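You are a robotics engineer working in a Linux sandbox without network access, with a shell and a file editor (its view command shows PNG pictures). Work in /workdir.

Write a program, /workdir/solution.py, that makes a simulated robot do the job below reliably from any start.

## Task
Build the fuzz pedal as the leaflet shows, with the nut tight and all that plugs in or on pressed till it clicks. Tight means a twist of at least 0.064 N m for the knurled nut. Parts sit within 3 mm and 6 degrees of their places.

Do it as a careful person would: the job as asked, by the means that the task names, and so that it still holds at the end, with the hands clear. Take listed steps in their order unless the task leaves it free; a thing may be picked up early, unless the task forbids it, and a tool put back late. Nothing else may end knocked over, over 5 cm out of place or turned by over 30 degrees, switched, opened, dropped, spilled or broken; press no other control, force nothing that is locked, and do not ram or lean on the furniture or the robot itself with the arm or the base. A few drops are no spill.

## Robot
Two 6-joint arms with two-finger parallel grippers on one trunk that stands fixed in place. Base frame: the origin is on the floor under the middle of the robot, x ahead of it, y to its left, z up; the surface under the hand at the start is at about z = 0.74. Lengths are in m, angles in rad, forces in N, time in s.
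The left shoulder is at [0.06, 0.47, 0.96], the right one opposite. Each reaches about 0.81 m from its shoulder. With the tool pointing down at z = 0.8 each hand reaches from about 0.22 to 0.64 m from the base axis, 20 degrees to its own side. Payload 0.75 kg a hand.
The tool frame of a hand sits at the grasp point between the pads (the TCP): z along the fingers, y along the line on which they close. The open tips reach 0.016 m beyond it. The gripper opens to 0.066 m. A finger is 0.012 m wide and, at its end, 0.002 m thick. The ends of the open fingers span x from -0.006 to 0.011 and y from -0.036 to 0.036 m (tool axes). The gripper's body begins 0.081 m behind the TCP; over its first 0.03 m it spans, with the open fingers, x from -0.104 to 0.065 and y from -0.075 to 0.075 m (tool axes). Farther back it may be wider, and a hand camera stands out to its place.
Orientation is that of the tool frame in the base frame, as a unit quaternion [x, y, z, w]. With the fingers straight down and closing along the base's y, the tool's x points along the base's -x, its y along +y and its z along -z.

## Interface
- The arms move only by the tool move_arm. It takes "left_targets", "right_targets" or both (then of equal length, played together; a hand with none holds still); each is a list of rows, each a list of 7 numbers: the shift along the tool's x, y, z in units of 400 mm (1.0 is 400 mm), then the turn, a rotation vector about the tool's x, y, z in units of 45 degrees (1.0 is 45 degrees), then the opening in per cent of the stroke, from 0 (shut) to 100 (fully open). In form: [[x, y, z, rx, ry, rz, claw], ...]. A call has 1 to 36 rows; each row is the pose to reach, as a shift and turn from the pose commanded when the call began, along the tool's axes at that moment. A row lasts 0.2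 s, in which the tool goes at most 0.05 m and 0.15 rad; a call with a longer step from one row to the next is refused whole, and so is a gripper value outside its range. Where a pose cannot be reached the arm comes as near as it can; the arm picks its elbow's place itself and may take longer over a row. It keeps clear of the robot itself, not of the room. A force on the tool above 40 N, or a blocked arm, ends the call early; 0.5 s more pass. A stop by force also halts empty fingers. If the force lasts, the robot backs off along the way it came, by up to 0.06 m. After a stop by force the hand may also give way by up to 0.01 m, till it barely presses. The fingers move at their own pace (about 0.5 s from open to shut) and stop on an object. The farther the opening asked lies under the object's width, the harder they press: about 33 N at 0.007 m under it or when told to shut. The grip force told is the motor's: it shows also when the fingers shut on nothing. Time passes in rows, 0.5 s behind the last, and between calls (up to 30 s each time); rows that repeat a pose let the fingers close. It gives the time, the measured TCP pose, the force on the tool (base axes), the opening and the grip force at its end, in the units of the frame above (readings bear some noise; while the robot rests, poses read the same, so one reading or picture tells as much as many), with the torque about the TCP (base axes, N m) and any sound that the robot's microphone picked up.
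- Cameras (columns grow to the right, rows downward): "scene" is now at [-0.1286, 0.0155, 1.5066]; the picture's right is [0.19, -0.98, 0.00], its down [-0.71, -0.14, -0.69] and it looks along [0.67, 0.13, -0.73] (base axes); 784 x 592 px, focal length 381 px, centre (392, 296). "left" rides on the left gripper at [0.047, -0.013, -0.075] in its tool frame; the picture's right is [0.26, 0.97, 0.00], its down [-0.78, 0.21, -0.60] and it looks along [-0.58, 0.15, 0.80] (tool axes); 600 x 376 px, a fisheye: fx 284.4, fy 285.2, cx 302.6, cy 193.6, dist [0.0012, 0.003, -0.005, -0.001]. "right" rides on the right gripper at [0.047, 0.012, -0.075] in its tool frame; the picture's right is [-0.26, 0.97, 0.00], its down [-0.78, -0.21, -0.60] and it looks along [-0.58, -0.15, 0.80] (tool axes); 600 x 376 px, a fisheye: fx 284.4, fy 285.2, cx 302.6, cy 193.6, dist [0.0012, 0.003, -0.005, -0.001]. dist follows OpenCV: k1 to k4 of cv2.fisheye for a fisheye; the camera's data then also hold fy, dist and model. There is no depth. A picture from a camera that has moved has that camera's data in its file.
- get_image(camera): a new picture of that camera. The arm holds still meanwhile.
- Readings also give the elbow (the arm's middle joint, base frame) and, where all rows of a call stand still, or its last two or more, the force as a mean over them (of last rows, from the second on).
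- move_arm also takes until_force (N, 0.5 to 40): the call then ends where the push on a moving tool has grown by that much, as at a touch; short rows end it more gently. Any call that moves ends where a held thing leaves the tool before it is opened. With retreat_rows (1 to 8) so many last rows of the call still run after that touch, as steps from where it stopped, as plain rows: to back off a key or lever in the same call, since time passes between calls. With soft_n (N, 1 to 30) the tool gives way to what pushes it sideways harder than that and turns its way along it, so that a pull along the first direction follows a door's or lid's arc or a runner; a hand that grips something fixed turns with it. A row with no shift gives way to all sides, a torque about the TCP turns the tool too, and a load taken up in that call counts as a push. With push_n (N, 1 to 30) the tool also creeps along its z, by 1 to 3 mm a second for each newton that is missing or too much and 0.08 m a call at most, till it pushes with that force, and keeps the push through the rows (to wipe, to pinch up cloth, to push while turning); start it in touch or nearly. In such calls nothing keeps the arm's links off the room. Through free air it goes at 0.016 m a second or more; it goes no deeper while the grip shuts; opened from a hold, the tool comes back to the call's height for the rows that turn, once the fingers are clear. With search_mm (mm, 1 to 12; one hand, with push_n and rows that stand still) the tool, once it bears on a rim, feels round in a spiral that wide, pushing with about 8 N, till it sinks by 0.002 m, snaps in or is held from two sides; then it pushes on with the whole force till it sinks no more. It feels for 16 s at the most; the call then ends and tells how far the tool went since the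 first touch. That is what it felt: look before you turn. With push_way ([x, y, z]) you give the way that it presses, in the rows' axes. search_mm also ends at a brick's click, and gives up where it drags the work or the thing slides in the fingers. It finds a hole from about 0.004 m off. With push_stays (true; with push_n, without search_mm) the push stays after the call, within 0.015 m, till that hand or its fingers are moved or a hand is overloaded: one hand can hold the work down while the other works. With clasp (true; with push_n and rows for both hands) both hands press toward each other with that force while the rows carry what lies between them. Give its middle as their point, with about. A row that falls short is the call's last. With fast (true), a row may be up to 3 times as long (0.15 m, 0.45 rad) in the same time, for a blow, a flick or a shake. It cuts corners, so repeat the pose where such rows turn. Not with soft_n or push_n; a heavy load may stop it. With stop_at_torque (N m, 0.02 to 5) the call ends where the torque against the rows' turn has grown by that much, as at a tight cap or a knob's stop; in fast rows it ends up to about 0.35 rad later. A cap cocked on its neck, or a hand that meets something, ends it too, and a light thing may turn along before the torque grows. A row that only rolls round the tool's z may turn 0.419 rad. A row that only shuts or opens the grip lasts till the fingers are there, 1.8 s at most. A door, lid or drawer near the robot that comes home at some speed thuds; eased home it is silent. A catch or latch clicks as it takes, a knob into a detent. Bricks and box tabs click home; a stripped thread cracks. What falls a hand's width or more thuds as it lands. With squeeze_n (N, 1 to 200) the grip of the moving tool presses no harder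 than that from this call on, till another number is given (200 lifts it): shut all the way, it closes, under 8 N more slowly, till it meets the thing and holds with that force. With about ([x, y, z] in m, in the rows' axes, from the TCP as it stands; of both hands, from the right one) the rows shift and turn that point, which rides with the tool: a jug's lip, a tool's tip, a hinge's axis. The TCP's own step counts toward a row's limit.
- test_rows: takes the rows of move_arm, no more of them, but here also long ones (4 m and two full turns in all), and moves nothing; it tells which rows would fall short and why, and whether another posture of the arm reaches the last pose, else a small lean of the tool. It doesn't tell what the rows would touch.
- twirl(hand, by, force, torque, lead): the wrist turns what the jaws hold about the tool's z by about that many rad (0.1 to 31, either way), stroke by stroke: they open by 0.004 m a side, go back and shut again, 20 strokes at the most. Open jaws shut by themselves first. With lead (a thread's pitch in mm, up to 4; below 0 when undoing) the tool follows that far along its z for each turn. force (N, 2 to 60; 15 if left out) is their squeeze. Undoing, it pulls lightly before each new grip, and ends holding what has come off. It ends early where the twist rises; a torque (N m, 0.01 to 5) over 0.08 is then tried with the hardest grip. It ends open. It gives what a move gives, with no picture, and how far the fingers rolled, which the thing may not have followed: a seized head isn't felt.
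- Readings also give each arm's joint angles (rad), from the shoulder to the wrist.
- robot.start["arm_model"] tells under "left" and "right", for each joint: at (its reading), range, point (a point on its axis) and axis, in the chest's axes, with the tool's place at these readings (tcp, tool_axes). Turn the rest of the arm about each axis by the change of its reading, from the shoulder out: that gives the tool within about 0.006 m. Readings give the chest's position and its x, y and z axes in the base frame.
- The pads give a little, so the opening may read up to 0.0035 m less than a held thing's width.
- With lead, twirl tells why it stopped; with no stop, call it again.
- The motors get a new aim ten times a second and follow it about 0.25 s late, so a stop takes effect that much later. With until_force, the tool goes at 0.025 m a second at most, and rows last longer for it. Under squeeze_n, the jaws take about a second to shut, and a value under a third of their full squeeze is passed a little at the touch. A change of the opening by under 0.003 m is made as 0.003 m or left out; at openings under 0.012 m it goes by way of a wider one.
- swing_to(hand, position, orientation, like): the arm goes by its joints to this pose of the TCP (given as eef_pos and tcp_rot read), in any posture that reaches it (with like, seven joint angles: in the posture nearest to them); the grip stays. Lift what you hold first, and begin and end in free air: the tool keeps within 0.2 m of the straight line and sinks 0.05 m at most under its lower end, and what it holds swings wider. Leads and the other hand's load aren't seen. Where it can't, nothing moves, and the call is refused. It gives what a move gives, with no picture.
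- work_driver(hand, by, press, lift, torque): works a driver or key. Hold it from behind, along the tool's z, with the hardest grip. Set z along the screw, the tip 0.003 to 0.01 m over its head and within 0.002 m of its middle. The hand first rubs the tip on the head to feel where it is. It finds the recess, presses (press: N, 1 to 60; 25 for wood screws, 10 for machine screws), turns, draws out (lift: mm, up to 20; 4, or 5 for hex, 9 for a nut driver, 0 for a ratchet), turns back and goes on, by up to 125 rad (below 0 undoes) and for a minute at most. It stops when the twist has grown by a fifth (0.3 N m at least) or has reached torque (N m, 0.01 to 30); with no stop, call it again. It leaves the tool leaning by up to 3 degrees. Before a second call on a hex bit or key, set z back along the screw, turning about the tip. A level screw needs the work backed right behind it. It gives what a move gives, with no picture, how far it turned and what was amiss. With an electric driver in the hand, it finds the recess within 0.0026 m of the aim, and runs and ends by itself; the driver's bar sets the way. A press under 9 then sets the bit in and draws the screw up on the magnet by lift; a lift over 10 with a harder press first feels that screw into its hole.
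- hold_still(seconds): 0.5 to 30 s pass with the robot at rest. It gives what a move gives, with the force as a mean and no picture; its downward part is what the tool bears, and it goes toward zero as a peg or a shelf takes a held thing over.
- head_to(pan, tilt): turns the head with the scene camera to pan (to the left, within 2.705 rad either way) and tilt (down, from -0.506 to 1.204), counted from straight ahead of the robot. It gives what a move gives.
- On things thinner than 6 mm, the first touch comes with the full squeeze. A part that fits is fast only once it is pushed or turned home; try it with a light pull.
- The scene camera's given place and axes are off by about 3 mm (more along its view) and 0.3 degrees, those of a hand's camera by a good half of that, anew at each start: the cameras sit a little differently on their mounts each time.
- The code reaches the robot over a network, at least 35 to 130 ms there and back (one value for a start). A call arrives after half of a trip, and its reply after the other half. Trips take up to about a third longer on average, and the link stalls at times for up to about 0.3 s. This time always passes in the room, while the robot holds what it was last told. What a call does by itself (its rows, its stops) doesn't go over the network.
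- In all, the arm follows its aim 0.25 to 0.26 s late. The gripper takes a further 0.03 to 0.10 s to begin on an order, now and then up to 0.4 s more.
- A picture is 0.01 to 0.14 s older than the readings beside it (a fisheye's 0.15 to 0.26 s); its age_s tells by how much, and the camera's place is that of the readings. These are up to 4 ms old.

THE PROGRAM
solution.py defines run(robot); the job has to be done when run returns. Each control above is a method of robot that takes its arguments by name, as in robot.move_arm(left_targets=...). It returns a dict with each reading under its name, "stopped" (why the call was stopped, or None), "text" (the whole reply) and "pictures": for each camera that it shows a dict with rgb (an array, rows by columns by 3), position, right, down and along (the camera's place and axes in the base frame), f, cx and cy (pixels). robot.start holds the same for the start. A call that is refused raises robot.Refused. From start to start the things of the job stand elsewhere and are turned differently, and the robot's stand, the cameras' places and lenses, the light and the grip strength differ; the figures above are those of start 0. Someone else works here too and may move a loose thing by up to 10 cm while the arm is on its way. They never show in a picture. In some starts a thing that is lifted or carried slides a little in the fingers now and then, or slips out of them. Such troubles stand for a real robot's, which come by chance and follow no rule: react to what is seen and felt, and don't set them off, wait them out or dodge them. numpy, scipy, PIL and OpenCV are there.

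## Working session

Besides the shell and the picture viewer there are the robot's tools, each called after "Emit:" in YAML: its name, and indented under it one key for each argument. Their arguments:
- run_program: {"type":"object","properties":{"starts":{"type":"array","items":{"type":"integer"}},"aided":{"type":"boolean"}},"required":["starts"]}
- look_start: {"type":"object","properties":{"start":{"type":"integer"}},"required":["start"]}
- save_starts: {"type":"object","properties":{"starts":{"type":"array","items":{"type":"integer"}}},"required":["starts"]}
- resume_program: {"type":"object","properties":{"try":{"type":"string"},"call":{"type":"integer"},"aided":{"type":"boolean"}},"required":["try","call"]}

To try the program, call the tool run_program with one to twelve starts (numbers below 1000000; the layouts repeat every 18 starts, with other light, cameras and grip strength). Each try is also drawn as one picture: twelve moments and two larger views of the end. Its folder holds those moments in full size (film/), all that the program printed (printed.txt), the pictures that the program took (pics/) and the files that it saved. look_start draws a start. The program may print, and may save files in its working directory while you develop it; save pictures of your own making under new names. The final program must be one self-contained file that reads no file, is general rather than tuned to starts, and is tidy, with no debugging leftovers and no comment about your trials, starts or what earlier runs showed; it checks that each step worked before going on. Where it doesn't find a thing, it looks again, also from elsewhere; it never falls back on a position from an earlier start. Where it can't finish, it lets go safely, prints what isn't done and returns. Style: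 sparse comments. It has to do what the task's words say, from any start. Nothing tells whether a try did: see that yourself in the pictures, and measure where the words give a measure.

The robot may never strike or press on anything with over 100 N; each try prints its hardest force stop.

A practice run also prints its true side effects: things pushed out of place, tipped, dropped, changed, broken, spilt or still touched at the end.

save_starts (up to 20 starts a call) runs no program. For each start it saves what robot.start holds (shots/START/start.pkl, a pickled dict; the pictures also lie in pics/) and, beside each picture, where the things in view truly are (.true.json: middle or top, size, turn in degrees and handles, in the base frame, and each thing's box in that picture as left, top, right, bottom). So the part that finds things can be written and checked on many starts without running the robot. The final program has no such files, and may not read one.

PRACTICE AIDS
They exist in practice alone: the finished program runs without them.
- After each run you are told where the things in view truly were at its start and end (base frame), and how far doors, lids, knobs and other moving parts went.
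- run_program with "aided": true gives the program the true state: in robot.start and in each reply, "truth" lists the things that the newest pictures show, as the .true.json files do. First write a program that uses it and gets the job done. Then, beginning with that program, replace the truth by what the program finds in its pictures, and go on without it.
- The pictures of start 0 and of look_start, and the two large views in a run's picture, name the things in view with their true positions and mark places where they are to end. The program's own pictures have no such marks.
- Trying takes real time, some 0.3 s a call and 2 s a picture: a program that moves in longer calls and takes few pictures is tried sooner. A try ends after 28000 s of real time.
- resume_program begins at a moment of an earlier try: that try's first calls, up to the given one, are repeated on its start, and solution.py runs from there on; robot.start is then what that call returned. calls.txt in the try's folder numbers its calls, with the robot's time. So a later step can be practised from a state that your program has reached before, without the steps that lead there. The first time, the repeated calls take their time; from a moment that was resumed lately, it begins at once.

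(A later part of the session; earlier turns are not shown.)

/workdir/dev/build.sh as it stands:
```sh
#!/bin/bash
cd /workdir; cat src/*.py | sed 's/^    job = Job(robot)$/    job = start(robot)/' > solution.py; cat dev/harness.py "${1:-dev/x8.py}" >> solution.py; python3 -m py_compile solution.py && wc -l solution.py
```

```bash
cd /workdir && sed -n 1,400p src/j_job.py
```

```text
# ---------------------------------------------------------------- the job

SURVEY = np.array([[0.72, -0.27, 2.43, -0.04, 1.09, -0.57], [0.26, 0.24, 1.74, -0.12, 1.2, -1.52],
                   [0.44, 0.58, 1.25, -0.2, 1.1, -2.63], [0.76, 0.27, 1.83, -0.13, 1.05, -1.79],
                   [0.97, 0.37, 1.74, 0.02, 0.98, -0.61], [0.9, 0.56, 1.41, -0.3, 1.11, -0.14],
                   [0.74, 0.71, 1.24, -0.06, 0.97, -0.02], [0.77, 0.7, 1.22, 0.3, 1.29, 0.74],
                   [0.59, 0.92, 0.73, -0.02, 1.43, 0.07], [0.33, 0.46, 1.46, 0.04, 1.34, 0.05],
                   [0.56, 0.39, 1.63, 0.13, 1.09, 1.56], [0.65, 0.17, 1.98, 0.02, 0.88, 2.73],
                   [0.24, 0.38, 1.55, 0.01, 0.92, 2.8]])
PARKED = np.array([0.0, -0.2, 1.79, 0.0, 1.55, 0.0])
HOVER, NUT_STROKE, THREAD = 0.04, 1.5 * pi, 14.5 * pi
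MISHAPS = Trouble, ValueError, LookupError, cv2.error  # A picture that shows too little can upset a fit.
DITHER = np.c_[[0, 0, 1, -1, 0, 0, 1, -1, 1, -1], [0, 0, 0, 0, 1, -1, 1, -1, -1, 1], np.zeros((10, 4))] * MM


class Job:
    def __init__(self, robot):
        readings, self.sounds = dict(robot.start), []
        self.arms = [Arm(robot, hand, readings, self.sounds) for hand in HANDS]
        self.bench, self.active, self.move, self.troubled = Bench(), None, None, False
        self.planner = Planner(self.bench, self.arms)
        self.fitted, self.sure, self.excused = [], False, 0
        self.dropped, self.misfits, self.rolls, self.baffled = set(), 0, 0, False
        self.turned, self.twists, self.tight = 0.0, [], False

    @property
    def pedal(self):
        return self.bench.bodies["base"]

    @property
    def unlatched(self):
        """How many fitted parts are not clicked in, going by the snaps and pops heard."""
        clicked = self.sounds.count("snap") - self.sounds.count("pop") + self.excused
        return sum(KIT[name].clicks for name in self.fitted) - clicked

    @property
    def thread_left(self):
        """How far the nut should still be over its place."""
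        return max(6 * MM - self.turned / (2 * pi) * 0.9 * MM, 0)

    @property
    def undone(self):
        steps = [f"fit the {name}" for name in ORDER if name not in self.fitted]
        return steps + ["tighten the nut"] * (not self.tight) + ["press all parts home"] * (self.unlatched + self.excused > 0)

    def use(self, arm):
        """Only one hand at a time is over the table."""
        if self.active not in (None, arm):
            self.bench.travel(self.active, self.active.forward(PARKED))
        self.active = arm

    def survey(self):
        for arm in self.arms:
            self.bench.travel(arm, arm.forward(PARKED))
        views = []
        for arm in self.arms:
            self.use(arm)
            own = []
            for q in SURVEY:
                self.bench.travel(arm, arm.forward(q))
                own.append(arm.look())
            arm.balance = balance_colours(own)
            arm.refresh(own[0])
            arm.mount = fit_mount(own)
            views += [arm.view(view.picture, view.read, view.gap) for view in own]
        found = find_kit(views)
        print({n: round(float(s), 2) for n, (s, b) in found.items()})  #D
        for name in KIT:
            score, body = found.get(name, (0, None))
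            if score > 0.45:
                self.bench.bodies[name] = body
            else:
                self.bench.missing[name] = body.centre if body else np.array([0.42, 0, TABLE])
        for body in self.bench.others():
            self.bench.adopt(body, views)
        self.bench.mark_out()

    def peer(self, place, earlier, height=0.085):
        """A close view of a place, or None if no hand gets there."""
        arm, T = self.planner.viewpoint(place, earlier, self.active, height)
        if arm:
            self.use(arm)
            arm.opening = STROKE
            self.bench.travel(arm, T)
            return arm.look()

    def seek(self, name, last, places=(), lenience=0.0):
        """Looks for a part where it was last known to be, then at further places; if it is found, gives the views."""
        part, scene, views, leads = self.planner.parts[name], self.bench.others(name), [], []
        queue, best = [last] * 3 + list(places), (0.3, None)
        home = self.fitted and name != "base" and Body(name, part.model, self.pedal.T @ part.place)
        while queue:
            place = queue.pop(0) * [1, 1, 0] + TABLE * UP
            view = self.peer(place, views, max(0.085, 1.4 * part.model.radius))
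            if not view:
                continue
            views.append(view)
            score, body = find_lost(views, name, part, place, scene, [best[1], home], name in self.dropped)
            if body: note("search", views[-1], [body], scene, score, np.r_[body.centre - last, 0, 0, 0]); dump(f"seek{len(NOTES) - 1}", (views, name, place, scene)); print("     up", body.T[2, :3], body.perched)  #D
            if body and part.model.large:
                score -= 4 * max(self.bench.outside(body.centre), 0)  # The floor beyond the table can pass for a large part.
            best = max(best, (score, body), key=SCORE)
            if score > 0.28 and hypot(*(body.centre - place)[:2]) > 0.04:
                if all(np.linalg.norm(body.centre - lead) > 0.03 for lead in leads):
                    leads.append(body.centre)
                    queue[:0] = [body.centre] * 2
            elif len(views) > 1 and score > max(max(0.6 - 0.05 * len(views), 0.42 - 0.015 * len(views), 0.3) - lenience, best[0] - 0.1):
                self.bench.adopt(body, views)
                body.vouched = True
                return views
            if len(views) % 6 == 0 and best[1]:
                queue.insert(0, best[1].centre)
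                best = max(0.3, best[0] - 0.1), best[1]

    def search(self, name):
        """Finds a missing part, and any of its neighbours that it has pushed."""
        last, places = self.bench.missing[name], grid(np.arange(0.24, 0.62, 0.09), np.arange(-0.36, 0.37, 0.09), [TABLE])
        views = self.seek(name, last, sorted(places[self.bench.outside(places) < 0.06], key=lambda place: np.linalg.norm(place - last)))
        views = views or self.seek(name, last, [last] * 6, lenience=0.1)
        if not views:
            raise Stuck(f"the {name} cannot be found")
        for other in self.bench.others(name):
            scene = self.bench.others(other.name)
            near = other.name in KIT and other.gap_to(np.vstack([last, self.bench.bodies[name].points])).min() < 0.02
            showing = best_views(views, other.centre, scene, 2, views) if near else []
            if showing: print("   neighbour", other.name, round(fit_lying(showing, other.at(other.T), scene, (3, 1.5)), 2))  #D
            if showing and fit_lying(showing, other.at(other.T), scene, (3, 1.5)) < 0.35:
                self.seek(other.name, other.centre)

    def holding(self, arm):
        return abs(arm.gap - self.move.width) < 3 * MM

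    def back_off(self):
        """After trouble: the hand clear of everything, and empty."""
        arm = self.active
        if arm.load and self.holding(arm) and self.move.returns < 2:
            self.move.returns += 1
            arm.line(raised(arm.tool, 0.02), learn=0)
            self.move.goal = self.move.body.T
            self.put_down(self.move)
            self.bench.lose(self.move.body)
            return
        if arm.load:
            self.bench.lose(arm.load.at(arm.tool @ arm.load.T))
            self.dropped.add(arm.load.name)
            arm.load = None
        if not arm.opening:
            arm.relax()
            arm.grip(arm.gap + LET_GO)
        with suppress(Trouble):
            arm.line(raised(arm.tool, 0.03), learn=0)

    def locate(self, body, view):
        """Corrects the pose of a body on the table from a close view."""
        part, scene = self.planner.parts[body.name], self.bench.others(body.name)
        trial, centre = body.at(body.T), body.centre
        shift = best_shift([Outline(view, trial, scene)], 14)
        trial.shift(np.r_[view.on_level(view.project(centre) + shift, centre[2]) - centre, 0, 0, 0])
        support = fit_lying([view], trial, scene, (4, 2.5, 1.5))
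        score = max(support, (support + likeness([view], trial, part.key, scene)) / 2)
        if body.name.endswith("knob") and body.T[2, 2] > 0.9:
            trial.T = trial.T @ pose(R=rot_z(pointer_angle(view, trial)))
        if body.name.endswith("jack"):
            turned = trial.at(trial.T)
            trial = turned if orient([view], turned, scene) > 0.01 else trial
        if not part.turns and abs(body.T[2, 2]) > 0.9:
            trial.T = pose(trial.T[:3, 3], body.T[:3, :3])
        note("locate", view, [trial], scene, score, offset(trial.T, body.T))  #D
        if score > 0.3:
            body.T = trial.T
        elif not body.vouched:
            self.bench.lose(body)
            raise Trouble(f"the {body.name} is not where it was")

    def inspect(self, arm, view):
        """Corrects the pose of the load in the hand; tells whether it still sits as it was gripped."""
        load, key = arm.load, self.planner.parts[arm.load.name].key
        tool, scene = view.T @ inv(arm.mount), self.bench.others(load.name)

        def trial(start, shift, turn, reaches=(6, 4, 2.5, 1.5)):
            body = load.at(tool @ start)
            fit = Fit(scene).free(body, shift, turn, axes=tool[:3, :3]).see([view], [body]).solve(reaches)
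            return max(fit.support() - 0.1, (fit.support() + likeness([view], body, key, scene)) / 2), inv(tool) @ body.T

        def strayed(T):
            before, now = (view.project(apply(tool @ P, load.model.points)) for P in (self.move.held, T))
            tipped = angle_between(T[:3, 2], self.move.held[:3, 2]) / DEG
            return max(np.linalg.norm(now - before, axis=1).mean(), 0.6 * tipped) > 6 + 2 * self.move.alarms

        score, T = trial(self.move.held, [0.8, 0.2, 1.5 if load.model.large else 0.12], [0.3, 0.4, self.move.play])
        if self.move.regarded:
            unmoved = trial(self.move.held, 0.1, 0.3, (1.5,))
            print("      unmoved", round(unmoved[0], 2), round(score, 2))  #D
            score, T = unmoved if unmoved[0] > score - 0.05 else (score, T)
        if score < 0.33 or strayed(T):
            slides = itertools.product((0, 3, -3, 6, -6), (0, 4), (0, 12, -12))
            starts = [pose(FINGERTIP + [x * MM, 0, z * MM], rot_y(turn * DEG)) @ pose(-FINGERTIP) @ self.move.held for x, z, turn in slides]
            other, slid = max((trial(start, [2, 0.3, 1.5], [1.5, 5, 3]) for start in starts), key=SCORE)
            print("   slid?", round(score, 2), round(other, 2), offset(slid, self.move.held) * np.repeat([1e3, 1 / DEG], 3))  #D
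            plain = other > score + 0.08 + 0.07 * self.move.alarms and (other > 0.4 or score < 0.2)
            if plain if strayed(slid) else other > score + 0.15 or strayed(T):
                score, T = other, slid
        firm = not strayed(T)
        note(f"inspect {firm}", view, [load.at(tool @ T)], scene, score, offset(T, self.move.held))  #D
        if load.name.endswith("knob") and (tool @ T)[2, 2] > 0.9:
            T = T @ pose(R=rot_z(pointer_angle(view, load.at(tool @ T))))
            print("      pointer", round(offset(T, self.move.held)[5] / DEG, 1))  #D
        load.T = T
        return firm

    def straddle(self, arm, T, body):
        """Brings the open fingers down to T, a second time if they miss it; tells whether nothing was in their way."""
        tips = apply(T, hull(arm.opening))[:, 2].min() - body.points[:, 2].min()
        goal = raised(T, -1.5 * MM * (-0.5 * MM < tips < 1.2 * MM))
        for first in (True, False):
            arm.line(withdrawn(goal, 0.018), learn=0.8 * first)
            if body.name in STANDS:
                arm.descend(T, np.array([9, 5, 2]) * MM)
            arm.line(goal, learn=0)
            miss = arm.miss(T)
            print("straddle", miss * 1e3)  #D
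            if miss[2] < -4 * MM or miss[2] < 2 * MM and hypot(*miss[:2]) < 2.5 * MM:
                break
            goal = nudge(goal, np.r_[miss * 0.8 * first, 0, 0, 0])
        if -4 * MM < miss[2] < -1 * MM:
            arm.line(raised(goal, 0.8 * miss[2]), learn=0)
        return arm.miss(T)[2] > -4 * MM

    def regard(self, move):
        """Looks at the load over the bare table; unless it has tipped, how it sits there becomes its seat."""
        arm, loose = move.arm, self.planner.parts[move.body.name].drop
        firm = self.inspect(arm, arm.look())
        if not firm and angle_between(arm.load.T[:3, 2], move.held[:3, 2]) > (15 if loose else 4) * DEG:
            return False
        yaw = heading(move.held[:3, :3].T @ arm.load.T[:3, 0])
        move.held = arm.load.T if loose else pose(arm.load.T[:3, 3], move.held[:3, :3] @ rot_z(yaw * (move.play > 1)))
        move.regarded = True
        return True

    def take(self, move):
        arm, body, self.move = move.arm, move.body, move
        self.use(arm)
        arm.opening = move.width + move.spare
        self.bench.travel(arm, raised(body.T @ move.grasp, HOVER))
        self.locate(body, arm.look())
        T = body.T @ move.grasp
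        turned = np.linalg.norm(offset(T, arm.tool)[3:]) > 25 * DEG
        if turned or arm.leeway(T) < -0.03 or self.bench.clearance(T, arm.opening, body.name, ground=False) < 0.3:
            raise Trouble(f"the {body.name} needs another grasp")
        if self.straddle(arm, T, body):
            arm.grip(0)
        print("take", arm.hand, body.name, "miss", arm.miss(T) * 1e3, "tilt", round(angle_between(T[:3, 2], -UP) / DEG))  #D
        print("gap", arm.gap, move.width, arm.reading("grip_force"), "miss", arm.miss(T) * 1e3)  #D
        if arm.opening or not 0.6 * move.width < arm.gap < move.width + 3 * MM:
            arm.grip(move.width + move.spare)
            self.bench.lose(body)
            raise Trouble(f"the {body.name} is not in the fingers")
        held, move.width = inv(arm.tool) @ body.T, arm.gap + 1 * MM
        held[1, 3] = inv(move.grasp)[1, 3]
        move.held = pose(held[:3, 3], inv(move.grasp)[:3, :3])
        arm.load = body.at(move.held)
        del self.bench.bodies[body.name]
        arm.line(raised(arm.tool, 0.02))
        return self.regard(move)

    def let_go(self, move):
        """Opens as far as there is room, and farther if the fingers still bear on something."""
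        arm = move.arm
        body, arm.load = arm.load.at(arm.tool @ arm.load.T), None
        room = {spare: min(self.bench.clearance(arm.tool, move.width + spare, None, False), 1) for spare in (10 * MM, 7 * MM, LET_GO)}
        arm.relax()
        arm.grip(move.width + max(room, key=lambda spare: room[spare] + 10 * spare))
        for _ in range(3):
            if arm.reading("grip_force") > 3:
                arm.grip(arm.opening + 4 * MM)
        print("let go", arm.gap, arm.reading("grip_force"))  #D
        return body

    def put_down(self, move):
        arm = move.arm
        level = arm.load.at(move.goal).points[:, 2].min()

        def landing():
            T = move.goal @ inv(arm.load.T)
            if arm.leeway(T) < -0.02 or self.bench.clearance(T, move.width, None, ground=False) < 0 or \
                    angle_between(T[:3, 2], (move.goal @ move.grasp)[:3, 2]) > 10 * DEG:
                T = move.goal @ move.grasp
            return raised(T, max(level - apply(T, arm.load.points)[:, 2].min(), TABLE - apply(T, hull(move.width))[:, 2].min()))

        self.bench.travel(arm, raised(landing(), 0.012))
        self.inspect(arm, arm.look())
        T = landing()
        arm.line(raised(T, -1.5 * MM), stride=0.006, learn=0)
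        print("put", arm.miss(T) * 1e3, arm.reading("ft_force"), "tilt", round(angle_between(T[:3, 2], -UP) / DEG))  #D
        body = settled(self.let_go(move))
        body.T = raised(body.T, level - body.points[:, 2].min())
        self.bench.bodies[body.name] = body
        righted = angle_between(move.body.T[2, :3], move.goal[2, :3]) > 0.3 and KIT[body.name].rests[0] is UPRIGHT
        if move.body.perched or righted:
            self.bench.lose(body)
        arm.line(withdrawn(arm.tool, 0.02))

    def sight(self, arm, views):
        """Corrects the pedal's pose from close views."""
        for view in views if arm.load else ():
            view.others = [arm.load.at(view.T @ inv(arm.mount) @ arm.load.T)]
        fit, T = fit_pedal(views, self.pedal, self.bench.others("base"))
        note("sight", views[-1], [self.pedal.at(T)], self.bench.others("base"), fit.least_support(), offset(T, self.pedal.T))  #D
        if fit.support() < 0.2 or fit.least_support() < 0.25 and not self.pedal.vouched:
            self.bench.lose(self.pedal)
            raise Trouble("the pedal is not where it was")
        self.pedal.T = T

    def sight_aside(self, arm, T):
        """Sights the pedal from beside a tool pose at which the load hides it: from both sides, if both are over the table."""
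        asides = [nudge(T, np.r_[self.pedal.T[:3, 0] * side * 0.07, 0, 0, 0]) for side in (1, -1)]
        overhangs = [self.bench.outside(apply(P, arm.load.centre)) if arm.leeway(P) > 0 else np.inf for P in asides]
        views = []
        for aside, overhang in zip(asides, overhangs):
            if overhang <= max(min(overhangs), 0.01) < np.inf:
                self.bench.travel(arm, aside)
                views.append(arm.look())
        self.sight(arm, views)

    def aim(self, arm, place):
        """The tool pose that brings the load to its place, by a new picture."""
        view = arm.look()
        if not self.inspect(arm, view):
            raise Slid(f"the {arm.load.name} has slid in the fingers")
        if not arm.load.model.large:
            self.sight(arm, [view])
        print("      load on pedal", offset(inv(self.pedal.T) @ arm.tool @ arm.load.T, place) * np.repeat([1e3, 1 / DEG], 3))  #D
        T = self.pedal.T @ place @ inv(arm.load.T)
        if arm.leeway(T) < -0.03 or np.abs(arm.joints(T) - arm.read).max() > 1.2:
            raise Trouble(f"the {arm.load.name} cannot be brought to its place as it is held")
        return T

    def enter(self, arm, place, entry):
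        """Lowers the load into its place from just above; gives the tool's goal, and whether it got past the rim."""
        def above():
            return raised(self.pedal.T @ place @ inv(arm.load.T), 0.065 if arm.load.name == "cover" else entry + 0.016)

        if arm.load.model.large:
            self.sight_aside(arm, above())
        self.bench.travel(arm, above())
        for _ in range(3):
            arm.line(raised(self.aim(arm, place), entry + 0.009), 0.005)
            T = self.aim(arm, place)
            if arm.descend(T, entry + np.array([6.5, 4, 2]) * MM) < 1.4 * MM:
                break
            print("AGAIN", -arm.miss(T) * 1e3)  #D
            arm.line(raised(T, entry + 0.014))
        print("ABOVE", -arm.miss(T) * 1e3)  #D
        for height in np.linspace(entry, -1 * MM, int(entry / (4.5 * MM)) + 2)[1:]:
            arm.line(raised(T, height), 0.002, learn=0)
            print("ENTER", round(height * 1e3, 1), -arm.miss(T) * 1e3, arm.reading("ft_force"))  #D
            if -arm.miss(T)[2] > max(height + 3 * MM, 5.5 * MM):
                return T, False
        return T, True

    def peck(self, arm, T):
        """Lowers a ring that hangs on a shoulder anew from just over it, till it slips past; tells whether it has."""
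        for dither in DITHER:
            height = -arm.miss(T)[2]
            if not 3 * MM < height < 8.5 * MM:
                break
            arm.line(raised(nudge(T, 0.5 * dither), height + 2 * MM), 0.002, learn=0)
            arm.line(nudge(T, 0.5 * dither), 0.002, learn=0)
            print("PECK", -arm.miss(T) * 1e3)  #D
        return -arm.miss(T)[2] < 3 * MM

    def wiggle(self, arm, T, entry):
        """Eases a load that bears on the rim of its place into it; tells whether it went in."""
        def sunk():
            return -arm.miss(T)[2] < max(min(start, entry) - 2 * MM, 3 * MM)

        start = -arm.miss(T)[2]
        if start > entry + 3 * MM:
            return False
        arm.press(2)
        if not sunk():
            arm.bear_down(np.zeros((3, 3)), 6, search_mm=2.5)
        print("FEEL", round(start * 1e3, 1), -arm.miss(T) * 1e3)  #D
        if not sunk() or np.linalg.norm(arm.miss(T)[:2]) > 4 * MM:
            return False
        if -arm.miss(T)[2] > 2 * MM:
            arm.line(raised(arm.tool, arm.miss(T)[2] - 1 * MM), 0.002, learn=0)
            print("SINK", -arm.miss(T) * 1e3)  #D
        return True

    def seat(self, arm, T, part, patient):
        """Presses the load home; tells whether it may be let go. If patient, it has to have clicked for that."""
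        snaps, heights = self.sounds.count("snap"), [-arm.miss(T)[2]]
        for force, highest in (8, 1.0), (14, part.entry + 0.5 * MM), (20, 3.5 * MM), (26, 3.5 * MM):
            home = self.unlatched < 0 if part.clicks else heights[-1] < 1.5 * MM
            if home or force > part.bears or not -3 * MM < heights[-1] < highest:
                break
            arm.press(force)
```

```bash
cd /workdir && sed -n 400,720p src/j_job.py; cat dev/x8.py
```

```text
            arm.press(force)
            heights.append(-arm.miss(T)[2])
            print("PRESS", force, -arm.miss(T) * 1e3, arm.reading("ft_force"))  #D
        arm.press(3)
        if not part.clicks:
            return heights[-1] < 3 * MM
        inside, slid = min(heights[:2]) < min(part.entry - 1.4 * MM, 4 * MM), heights[-1] < -3 * MM
        return self.unlatched < 0 or slid or inside and (self.sounds.count("snap") > snaps or not patient)

    def install(self, move):
        arm, name = move.arm, move.body.name
        part, place = KIT[name], inv(self.pedal.T) @ move.goal
        self.excused += min(self.unlatched, 0)
        for attempt, dither in enumerate(DITHER[:5] if part.clicks else DITHER):
            T, entered = self.enter(arm, nudge(place, dither), part.entry)
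            if part.drop:
                entered = self.peck(arm, T)
            elif not entered and part.clicks and attempt % 2:
                entered = self.wiggle(arm, T, part.entry)
            patient = part.bears > 8 and self.misfits < (8 if self.may_be_rolled(name) else 2)
            if entered and (part.drop or self.seat(arm, T, part, patient)):
                break
            arm.line(raised(T, -arm.miss(T)[2] + 2 * MM), 0.005, learn=0)
            arm.line(raised(T, part.entry + 0.014), 0.005, learn=0)
            self.misfits += entered
            if entered or self.unlatched > 0:
                raise Trouble(f"the {name} does not go home")
        else:
            raise Trouble(f"the {name} does not go in")
        self.fitted.append(name)
        self.sure = self.unlatched <= 0
        body = self.let_go(move)
        if name.endswith("knob"):
            self.point(move, body)
        arm.line(raised(arm.tool, 0.03), learn=0)
        arm.grip(move.width + 0.025)

    def point(self, move, knob):
        """Turns a knob that the open fingers are still round till its line points as on the leaflet."""
        arm, opening = move.arm, move.arm.opening
        for _ in range(3):
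            view = arm.look()
            Fit(self.bench.others()).free(knob, 1.5, [1, 1, 0.1]).see([view], [knob]).solve((5, 3, 1.5))
            error = wrap(heading(knob.T[:, 0]) + pointer_angle(view, knob) - heading(self.pedal.T[:, 0]))
            note("point", view, [knob], self.bench.others(), 0, np.r_[0, 0, 0, 0, 0, error])  #D
            if abs(error) < 2.5 * DEG:
                break
            arm.grip(0)
            arm.roll(np.clip(error, -0.5, 0.5), apply(inv(arm.tool), knob.centre))
            arm.relax()
            arm.grip(opening)

    def check(self, view, name, lift):
        """Looks at a part that should sit by lift over its place; gives how far over it it does, or None if it is not there."""
        part = KIT[name]
        body = Body(name, part.model, raised(self.pedal.T @ part.place, lift))
        if name != "cover":
            view.others = [body]
            self.sight(view.arm, [view])
            view.others, body.T = [], raised(self.pedal.T @ part.place, lift)
        scene = self.bench.others()
        fit = Fit(scene).free(body, [0.5, 0.5, 2], [1, 1, 2]).see([view], [body]).solve((5, 3, 1.5))
        off = offset(body.T, self.pedal.T @ part.place)
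        note("check", view, [body], scene, fit.support(), off)  #D
        return off[2] if fit.support() > 0.2 else None

    def verify(self, name):
        """Settles whether a part that does not click sits in its place, by a look from here or else from other sides."""
        view, views = self.active.look(), []
        while view and self.check(view, name, self.thread_left * (name == "nut")) is None:
            views.append(view)
            view = len(views) < 3 and self.peer(apply(self.pedal.T, KIT[name].place[:3, 3]), views)
        self.sure = bool(view)
        return True

    def push(self, name):
        """Presses on a fitted part with shut fingertips, if it can be got at."""
        spot = KIT["blue pot" if name == "board" else name].place[:3, 3] * [1, 1, 0]
        depth, prism = self.pedal.model.cast(spot + 0.1 * UP, -UP[None])
        if self.pedal.model.prisms[prism[0]].colour == "orange":
            return True
        spot = spot + (0.1 - depth[0]) * UP
        arm, T = self.planner.fingertip(apply(self.pedal.T, spot))
        self.use(arm)
        arm.opening = 0.03
        self.bench.travel(arm, raised(T, 0.025))
        self.sight(arm, [arm.look()])
        T, arm.opening = pose(apply(self.pedal.T, spot) - T[:3, :3] @ FINGERTIP, T[:3, :3]), 0.0
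        for _ in range(3):
            arm.line(raised(T, 0.012))
            if arm.descend(T, np.array([8, 5, 2, -1]) * MM) < 1.8 * MM:
                break
        for force in (8, 14, 20, 24):
            if self.unlatched > 0 and -arm.miss(T)[2] > -4 * MM:
                arm.press(force)
                print("PUSH", name, force, -arm.miss(T) * 1e3, arm.reading("ft_force"))  #D
        arm.press(3)
        arm.line(raised(arm.tool, 0.025), learn=0)
        return True

    def mend(self, names):
        """Presses these parts in turn till all fitted parts are clicked in; tells whether they are."""
        for name in names:
            if self.unlatched > 0 and KIT[name].clicks:
                self.persist(f"pressing the {name}", lambda: self.push(name), 4)
        return self.unlatched <= 0

    def spin(self, arm, pivot):
        """Runs the nut down by one stroke; the twists felt meanwhile are the wrist's own friction."""
        for step in [NUT_STROKE / 4] * 4:
            self.twists.append(arm.roll(step, pivot))
            self.turned += step
        print("   twists", np.array(self.twists[-4:]), arm.gap, arm.reading("grip_force"), self.sounds.count("pop"))  #D

    def tighten(self, arm, pivot):
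        """Turns the nut on by one stroke at the most, in small steps, till the twist has risen for good."""
        angle, rises = 0.0, [0.0]
        arm.press(7)
        while angle < NUT_STROKE - 0.1 and not self.tight:
            step = DEG * (1.5 if rises[-1] > 0.075 else 3 if rises[-1] > 0.04 or len(rises) < 8 else 7)
            rises.append(arm.roll(step, pivot) - np.median(self.twists))
            angle += step
            self.tight = any(len(rises) > n and np.mean(rises[-n:]) > least for n, least in ((4, 0.13), (14, 0.1)))
        print("   rises", np.array(rises[1:]), arm.gap, round(angle / DEG), np.median(self.twists))  #D

    def screw(self):
        """Takes the nut and turns it on; tells whether it is tight, or else found to be off its thread."""
        def grasp(height):
            tip = apply(self.pedal.T, KIT["nut"].place[:3, 3]) + height * UP
            q = arm.joints(pose(tip + FINGERTIP[2] * UP, DOWN))
            turn = arm.forward(np.r_[q[:5], -arm.side * NUT_STROKE / 2])[:3, :3]
            return pose(tip - turn @ FINGERTIP, turn)

        arm = self.planner.builder
        self.use(arm)
        arm.opening = 0.031
        self.bench.travel(arm, grasp(0.032))
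        height = self.check(arm.look(), "nut", self.thread_left) or self.thread_left
        T = grasp(np.clip(height, 0, 6 * MM) + 2.5 * MM)
        arm.line(raised(T, 0.017))
        arm.descend(T, np.array([12, 8, 5, 2, 0]) * MM)
        free = self.turned < THREAD
        arm.relax()
        arm.grip(0, LIGHT if free else FIRM)  # A long turn in a firm grip levers the switch out of its socket.
        print("NUT", round(self.turned / 2 / pi, 2), round(height * 1e3, 1), "gap", arm.gap, -arm.miss(T) * 1e3)  #D
        gripped, pivot = abs(arm.gap - 0.02) < 2.5 * MM, apply(inv(arm.tool) @ T, FINGERTIP) * [1, 0, 1]
        if gripped:
            (self.spin if free else self.tighten)(arm, pivot)
        arm.relax()
        arm.grip(0.031)
        arm.line(raised(arm.tool, 0.025), learn=0)
        if not gripped:
            self.verify("nut")
        return self.tight or not self.sure

    def recover(self):
        if self.troubled:
            self.back_off()
            self.troubled = False
        while self.bench.missing:
            self.search(next(iter(self.bench.missing)))

    def persist(self, what, step, tries=12):
        """Repeats a step till it says that it is done, and recovers from trouble in between."""
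        for _ in range(tries):
            try:
                self.recover()
                if step():
                    return
            except MISHAPS as trouble:
                print(f"Trouble with {what}: {trouble}")
                if not isinstance(trouble, Trouble): import traceback; print("CRASH", traceback.format_exc()); say("CRASH", trouble)  #D
                self.troubled = True
        raise Stuck(f"{what} keeps failing")

    def dislodge(self, body):
        """A part that no hand can take is looked at again; the next time it is shoved into the open with shut fingertips."""
        self.bench.lose(body)
        self.baffled = not self.baffled
        print("BAFFLED", body.name, self.baffled)  #D
        if not self.baffled:
            (arm, T), way, on_top = self.planner.way_out(body)
            self.use(arm)
            arm.opening = 0.0
            self.bench.travel(arm, raised(T, 0.02))
            arm.descend(T, np.array([14, 8, 5, 2]) * MM)
            if on_top:
                arm.bear_down(np.outer(np.linspace(-1, 1, 20).clip(0), way), 2)
            else:
                arm.line(nudge(T, np.r_[way, 0, 0, 0]), 0.005, learn=0)
            print("DRAG", on_top, way * 1e3, -arm.miss(T) * 1e3, arm.reading("ft_force"))  #D
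            arm.line(raised(arm.tool, 0.025), learn=0)
            self.dropped.add(body.name)

    def arrange(self):
        """Makes one move toward a good place for the base; tells whether it is there."""
        there, move = self.planner.workplace()
        if move:
            self.take(move)
            self.put_down(move)
        elif not there:
            self.dislodge(self.pedal)
        return there

    def may_be_rolled(self, name):
        """A jack looks the same on its four long sides, but clicks in on only one."""
        return name.endswith("jack") and name in self.dropped

    def fit(self, name):
        """Makes one move toward fitting a part; tells whether that has fitted it."""
        self.secure(name)
        body, planner = self.bench.bodies[name], self.planner
        if self.may_be_rolled(name) and self.rolls < self.misfits:
            body.T, self.rolls = rolled(body, 90), self.misfits
        move = planner.unstacking(name) or planner.boldly(lambda: planner.fitting(body) or planner.staging(body)) or planner.clearing(body)
        if not move:
            self.dislodge(body)
            return False
        arm, firm = move.arm, self.take(move)
        if not move.fits:
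            self.put_down(move)
            return False
        for _ in range(4):
            room = self.bench.clearance(move.goal @ inv(arm.load.T), move.width, None, ground=False)
            if not firm or room < -1 and not KIT[name].drop:
                break
            with suppress(Slid):
                self.install(move)
                return True
            print("SLID")  #D
            self.bench.travel(arm, raised(body.T @ inv(move.held), 0.02))
            firm = self.regard(move)
            move.alarms += 1
        raise Trouble(f"the {name} sits badly in the fingers")

    def disown(self, name):
        """Counts a part that does not sit right as loose again."""
        self.fitted.remove(name)
        self.planner.assemble(self.fitted)
        body = self.bench.bodies[name] = Body(name, KIT[name].model, self.pedal.T @ KIT[name].place)
        if name == "nut":
            self.turned, self.twists = 0.0, []
        if name.endswith("jack"):
            body.T = body.T @ pose(R=rot_z(pi))
        if not KIT[name].clicks:
            self.bench.lose(body)
            self.dropped.add(name)

    def secure(self, name):
        """If a fitted part was heard to come loose, presses those round this one's place till it clicks again."""
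        nearest = sorted(reversed(self.fitted), key=lambda other: np.linalg.norm((KIT[other].place - KIT[name].place)[:2, 3]))
        nearest = [other for other in nearest if KIT[other].clicks]
        if not self.mend(nearest[:1] * 2 + nearest[1:] + nearest[:2]):
            print(f"A part near the {name} came loose and was not heard to click in again.")
            self.excused += self.unlatched

    def add(self, name):
        """Fits a part, anew if it does not sit right, and sees to it that all is still clicked in."""
        self.misfits, self.rolls, self.pedal.vouched = 0, 0, False
        for chances in (2, 1, 0):
            self.persist(f"fitting the {name}", lambda: name in self.fitted or self.fit(name), 36)
            if not KIT[name].clicks:
                self.persist(f"checking the {name}", lambda: self.verify(name))
            if name == "nut" and self.sure:
                checkpoint(self, "nut on")  #D
                self.persist("tightening the nut", self.screw, 22)
            self.planner.assemble(self.fitted)
            if self.sure or KIT[name].clicks and self.mend([name] * 2):
                break
            if not chances:
                raise Stuck(f"the {name} does not sit right")
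            print("DISOWN", name)  #D
            self.disown(name)
        self.secure(name)

    def build(self):
        if not self.bench.bodies:  #D<
            self.survey()  #D>
            checkpoint(self, "survey")  #D
        if not self.fitted:  #D<
            self.persist("placing the base", self.arrange)  #D>
            checkpoint(self, "arranged")  #D
        for name in ORDER:
            if name in self.fitted and (name != "nut" or self.tight): continue  #D
            print("=====", name)  #D
            self.add(name)
            checkpoint(self, name)  #D
            if name == LAST: break  #D

    def leave(self):
        """Sets down what is still held, where it came from or else right below, and parks the hand."""
        arm = self.active
        if arm and (arm.load or self.troubled):
            with suppress(*MISHAPS):
                self.back_off()
        if arm and arm.load:
            with suppress(Trouble):
                arm.line(raised(arm.tool, self.bench.lift_needed(apply(raised(arm.tool, -1), arm.load.points), None) - 1.015), learn=0)
            with suppress(Trouble):
                self.let_go(self.move)
        for _ in range(3):
            with suppress(Trouble):
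                self.use(None)


def run(robot):
    job = Job(robot)
    try:
        job.build()
    except Exception as problem:
        print(f"Not done: {problem}. Still to do: {', '.join(job.undone)}.")
        import traceback; say("Not done", problem); print("CRASH" * (not isinstance(problem, Stuck)), traceback.format_exc())  #D
    job.leave()
    finish(job)  #D
LAST = None


def start(robot):
    return Job(Tap(robot))


def finish(job):
    say(f"fitted {len(job.fitted)} unlatched {job.unlatched} pops {job.sounds.count('pop')} tight {job.tight} real {time.time() - T0:.0f} cpu {time.process_time():.0f} mem {__import__('resource').getrusage(0).ru_maxrss // 1024}")
```

```bash
cd /workdir && cp -r src src_bak12 && dev/build.sh
```

```text
2706 solution.py
```

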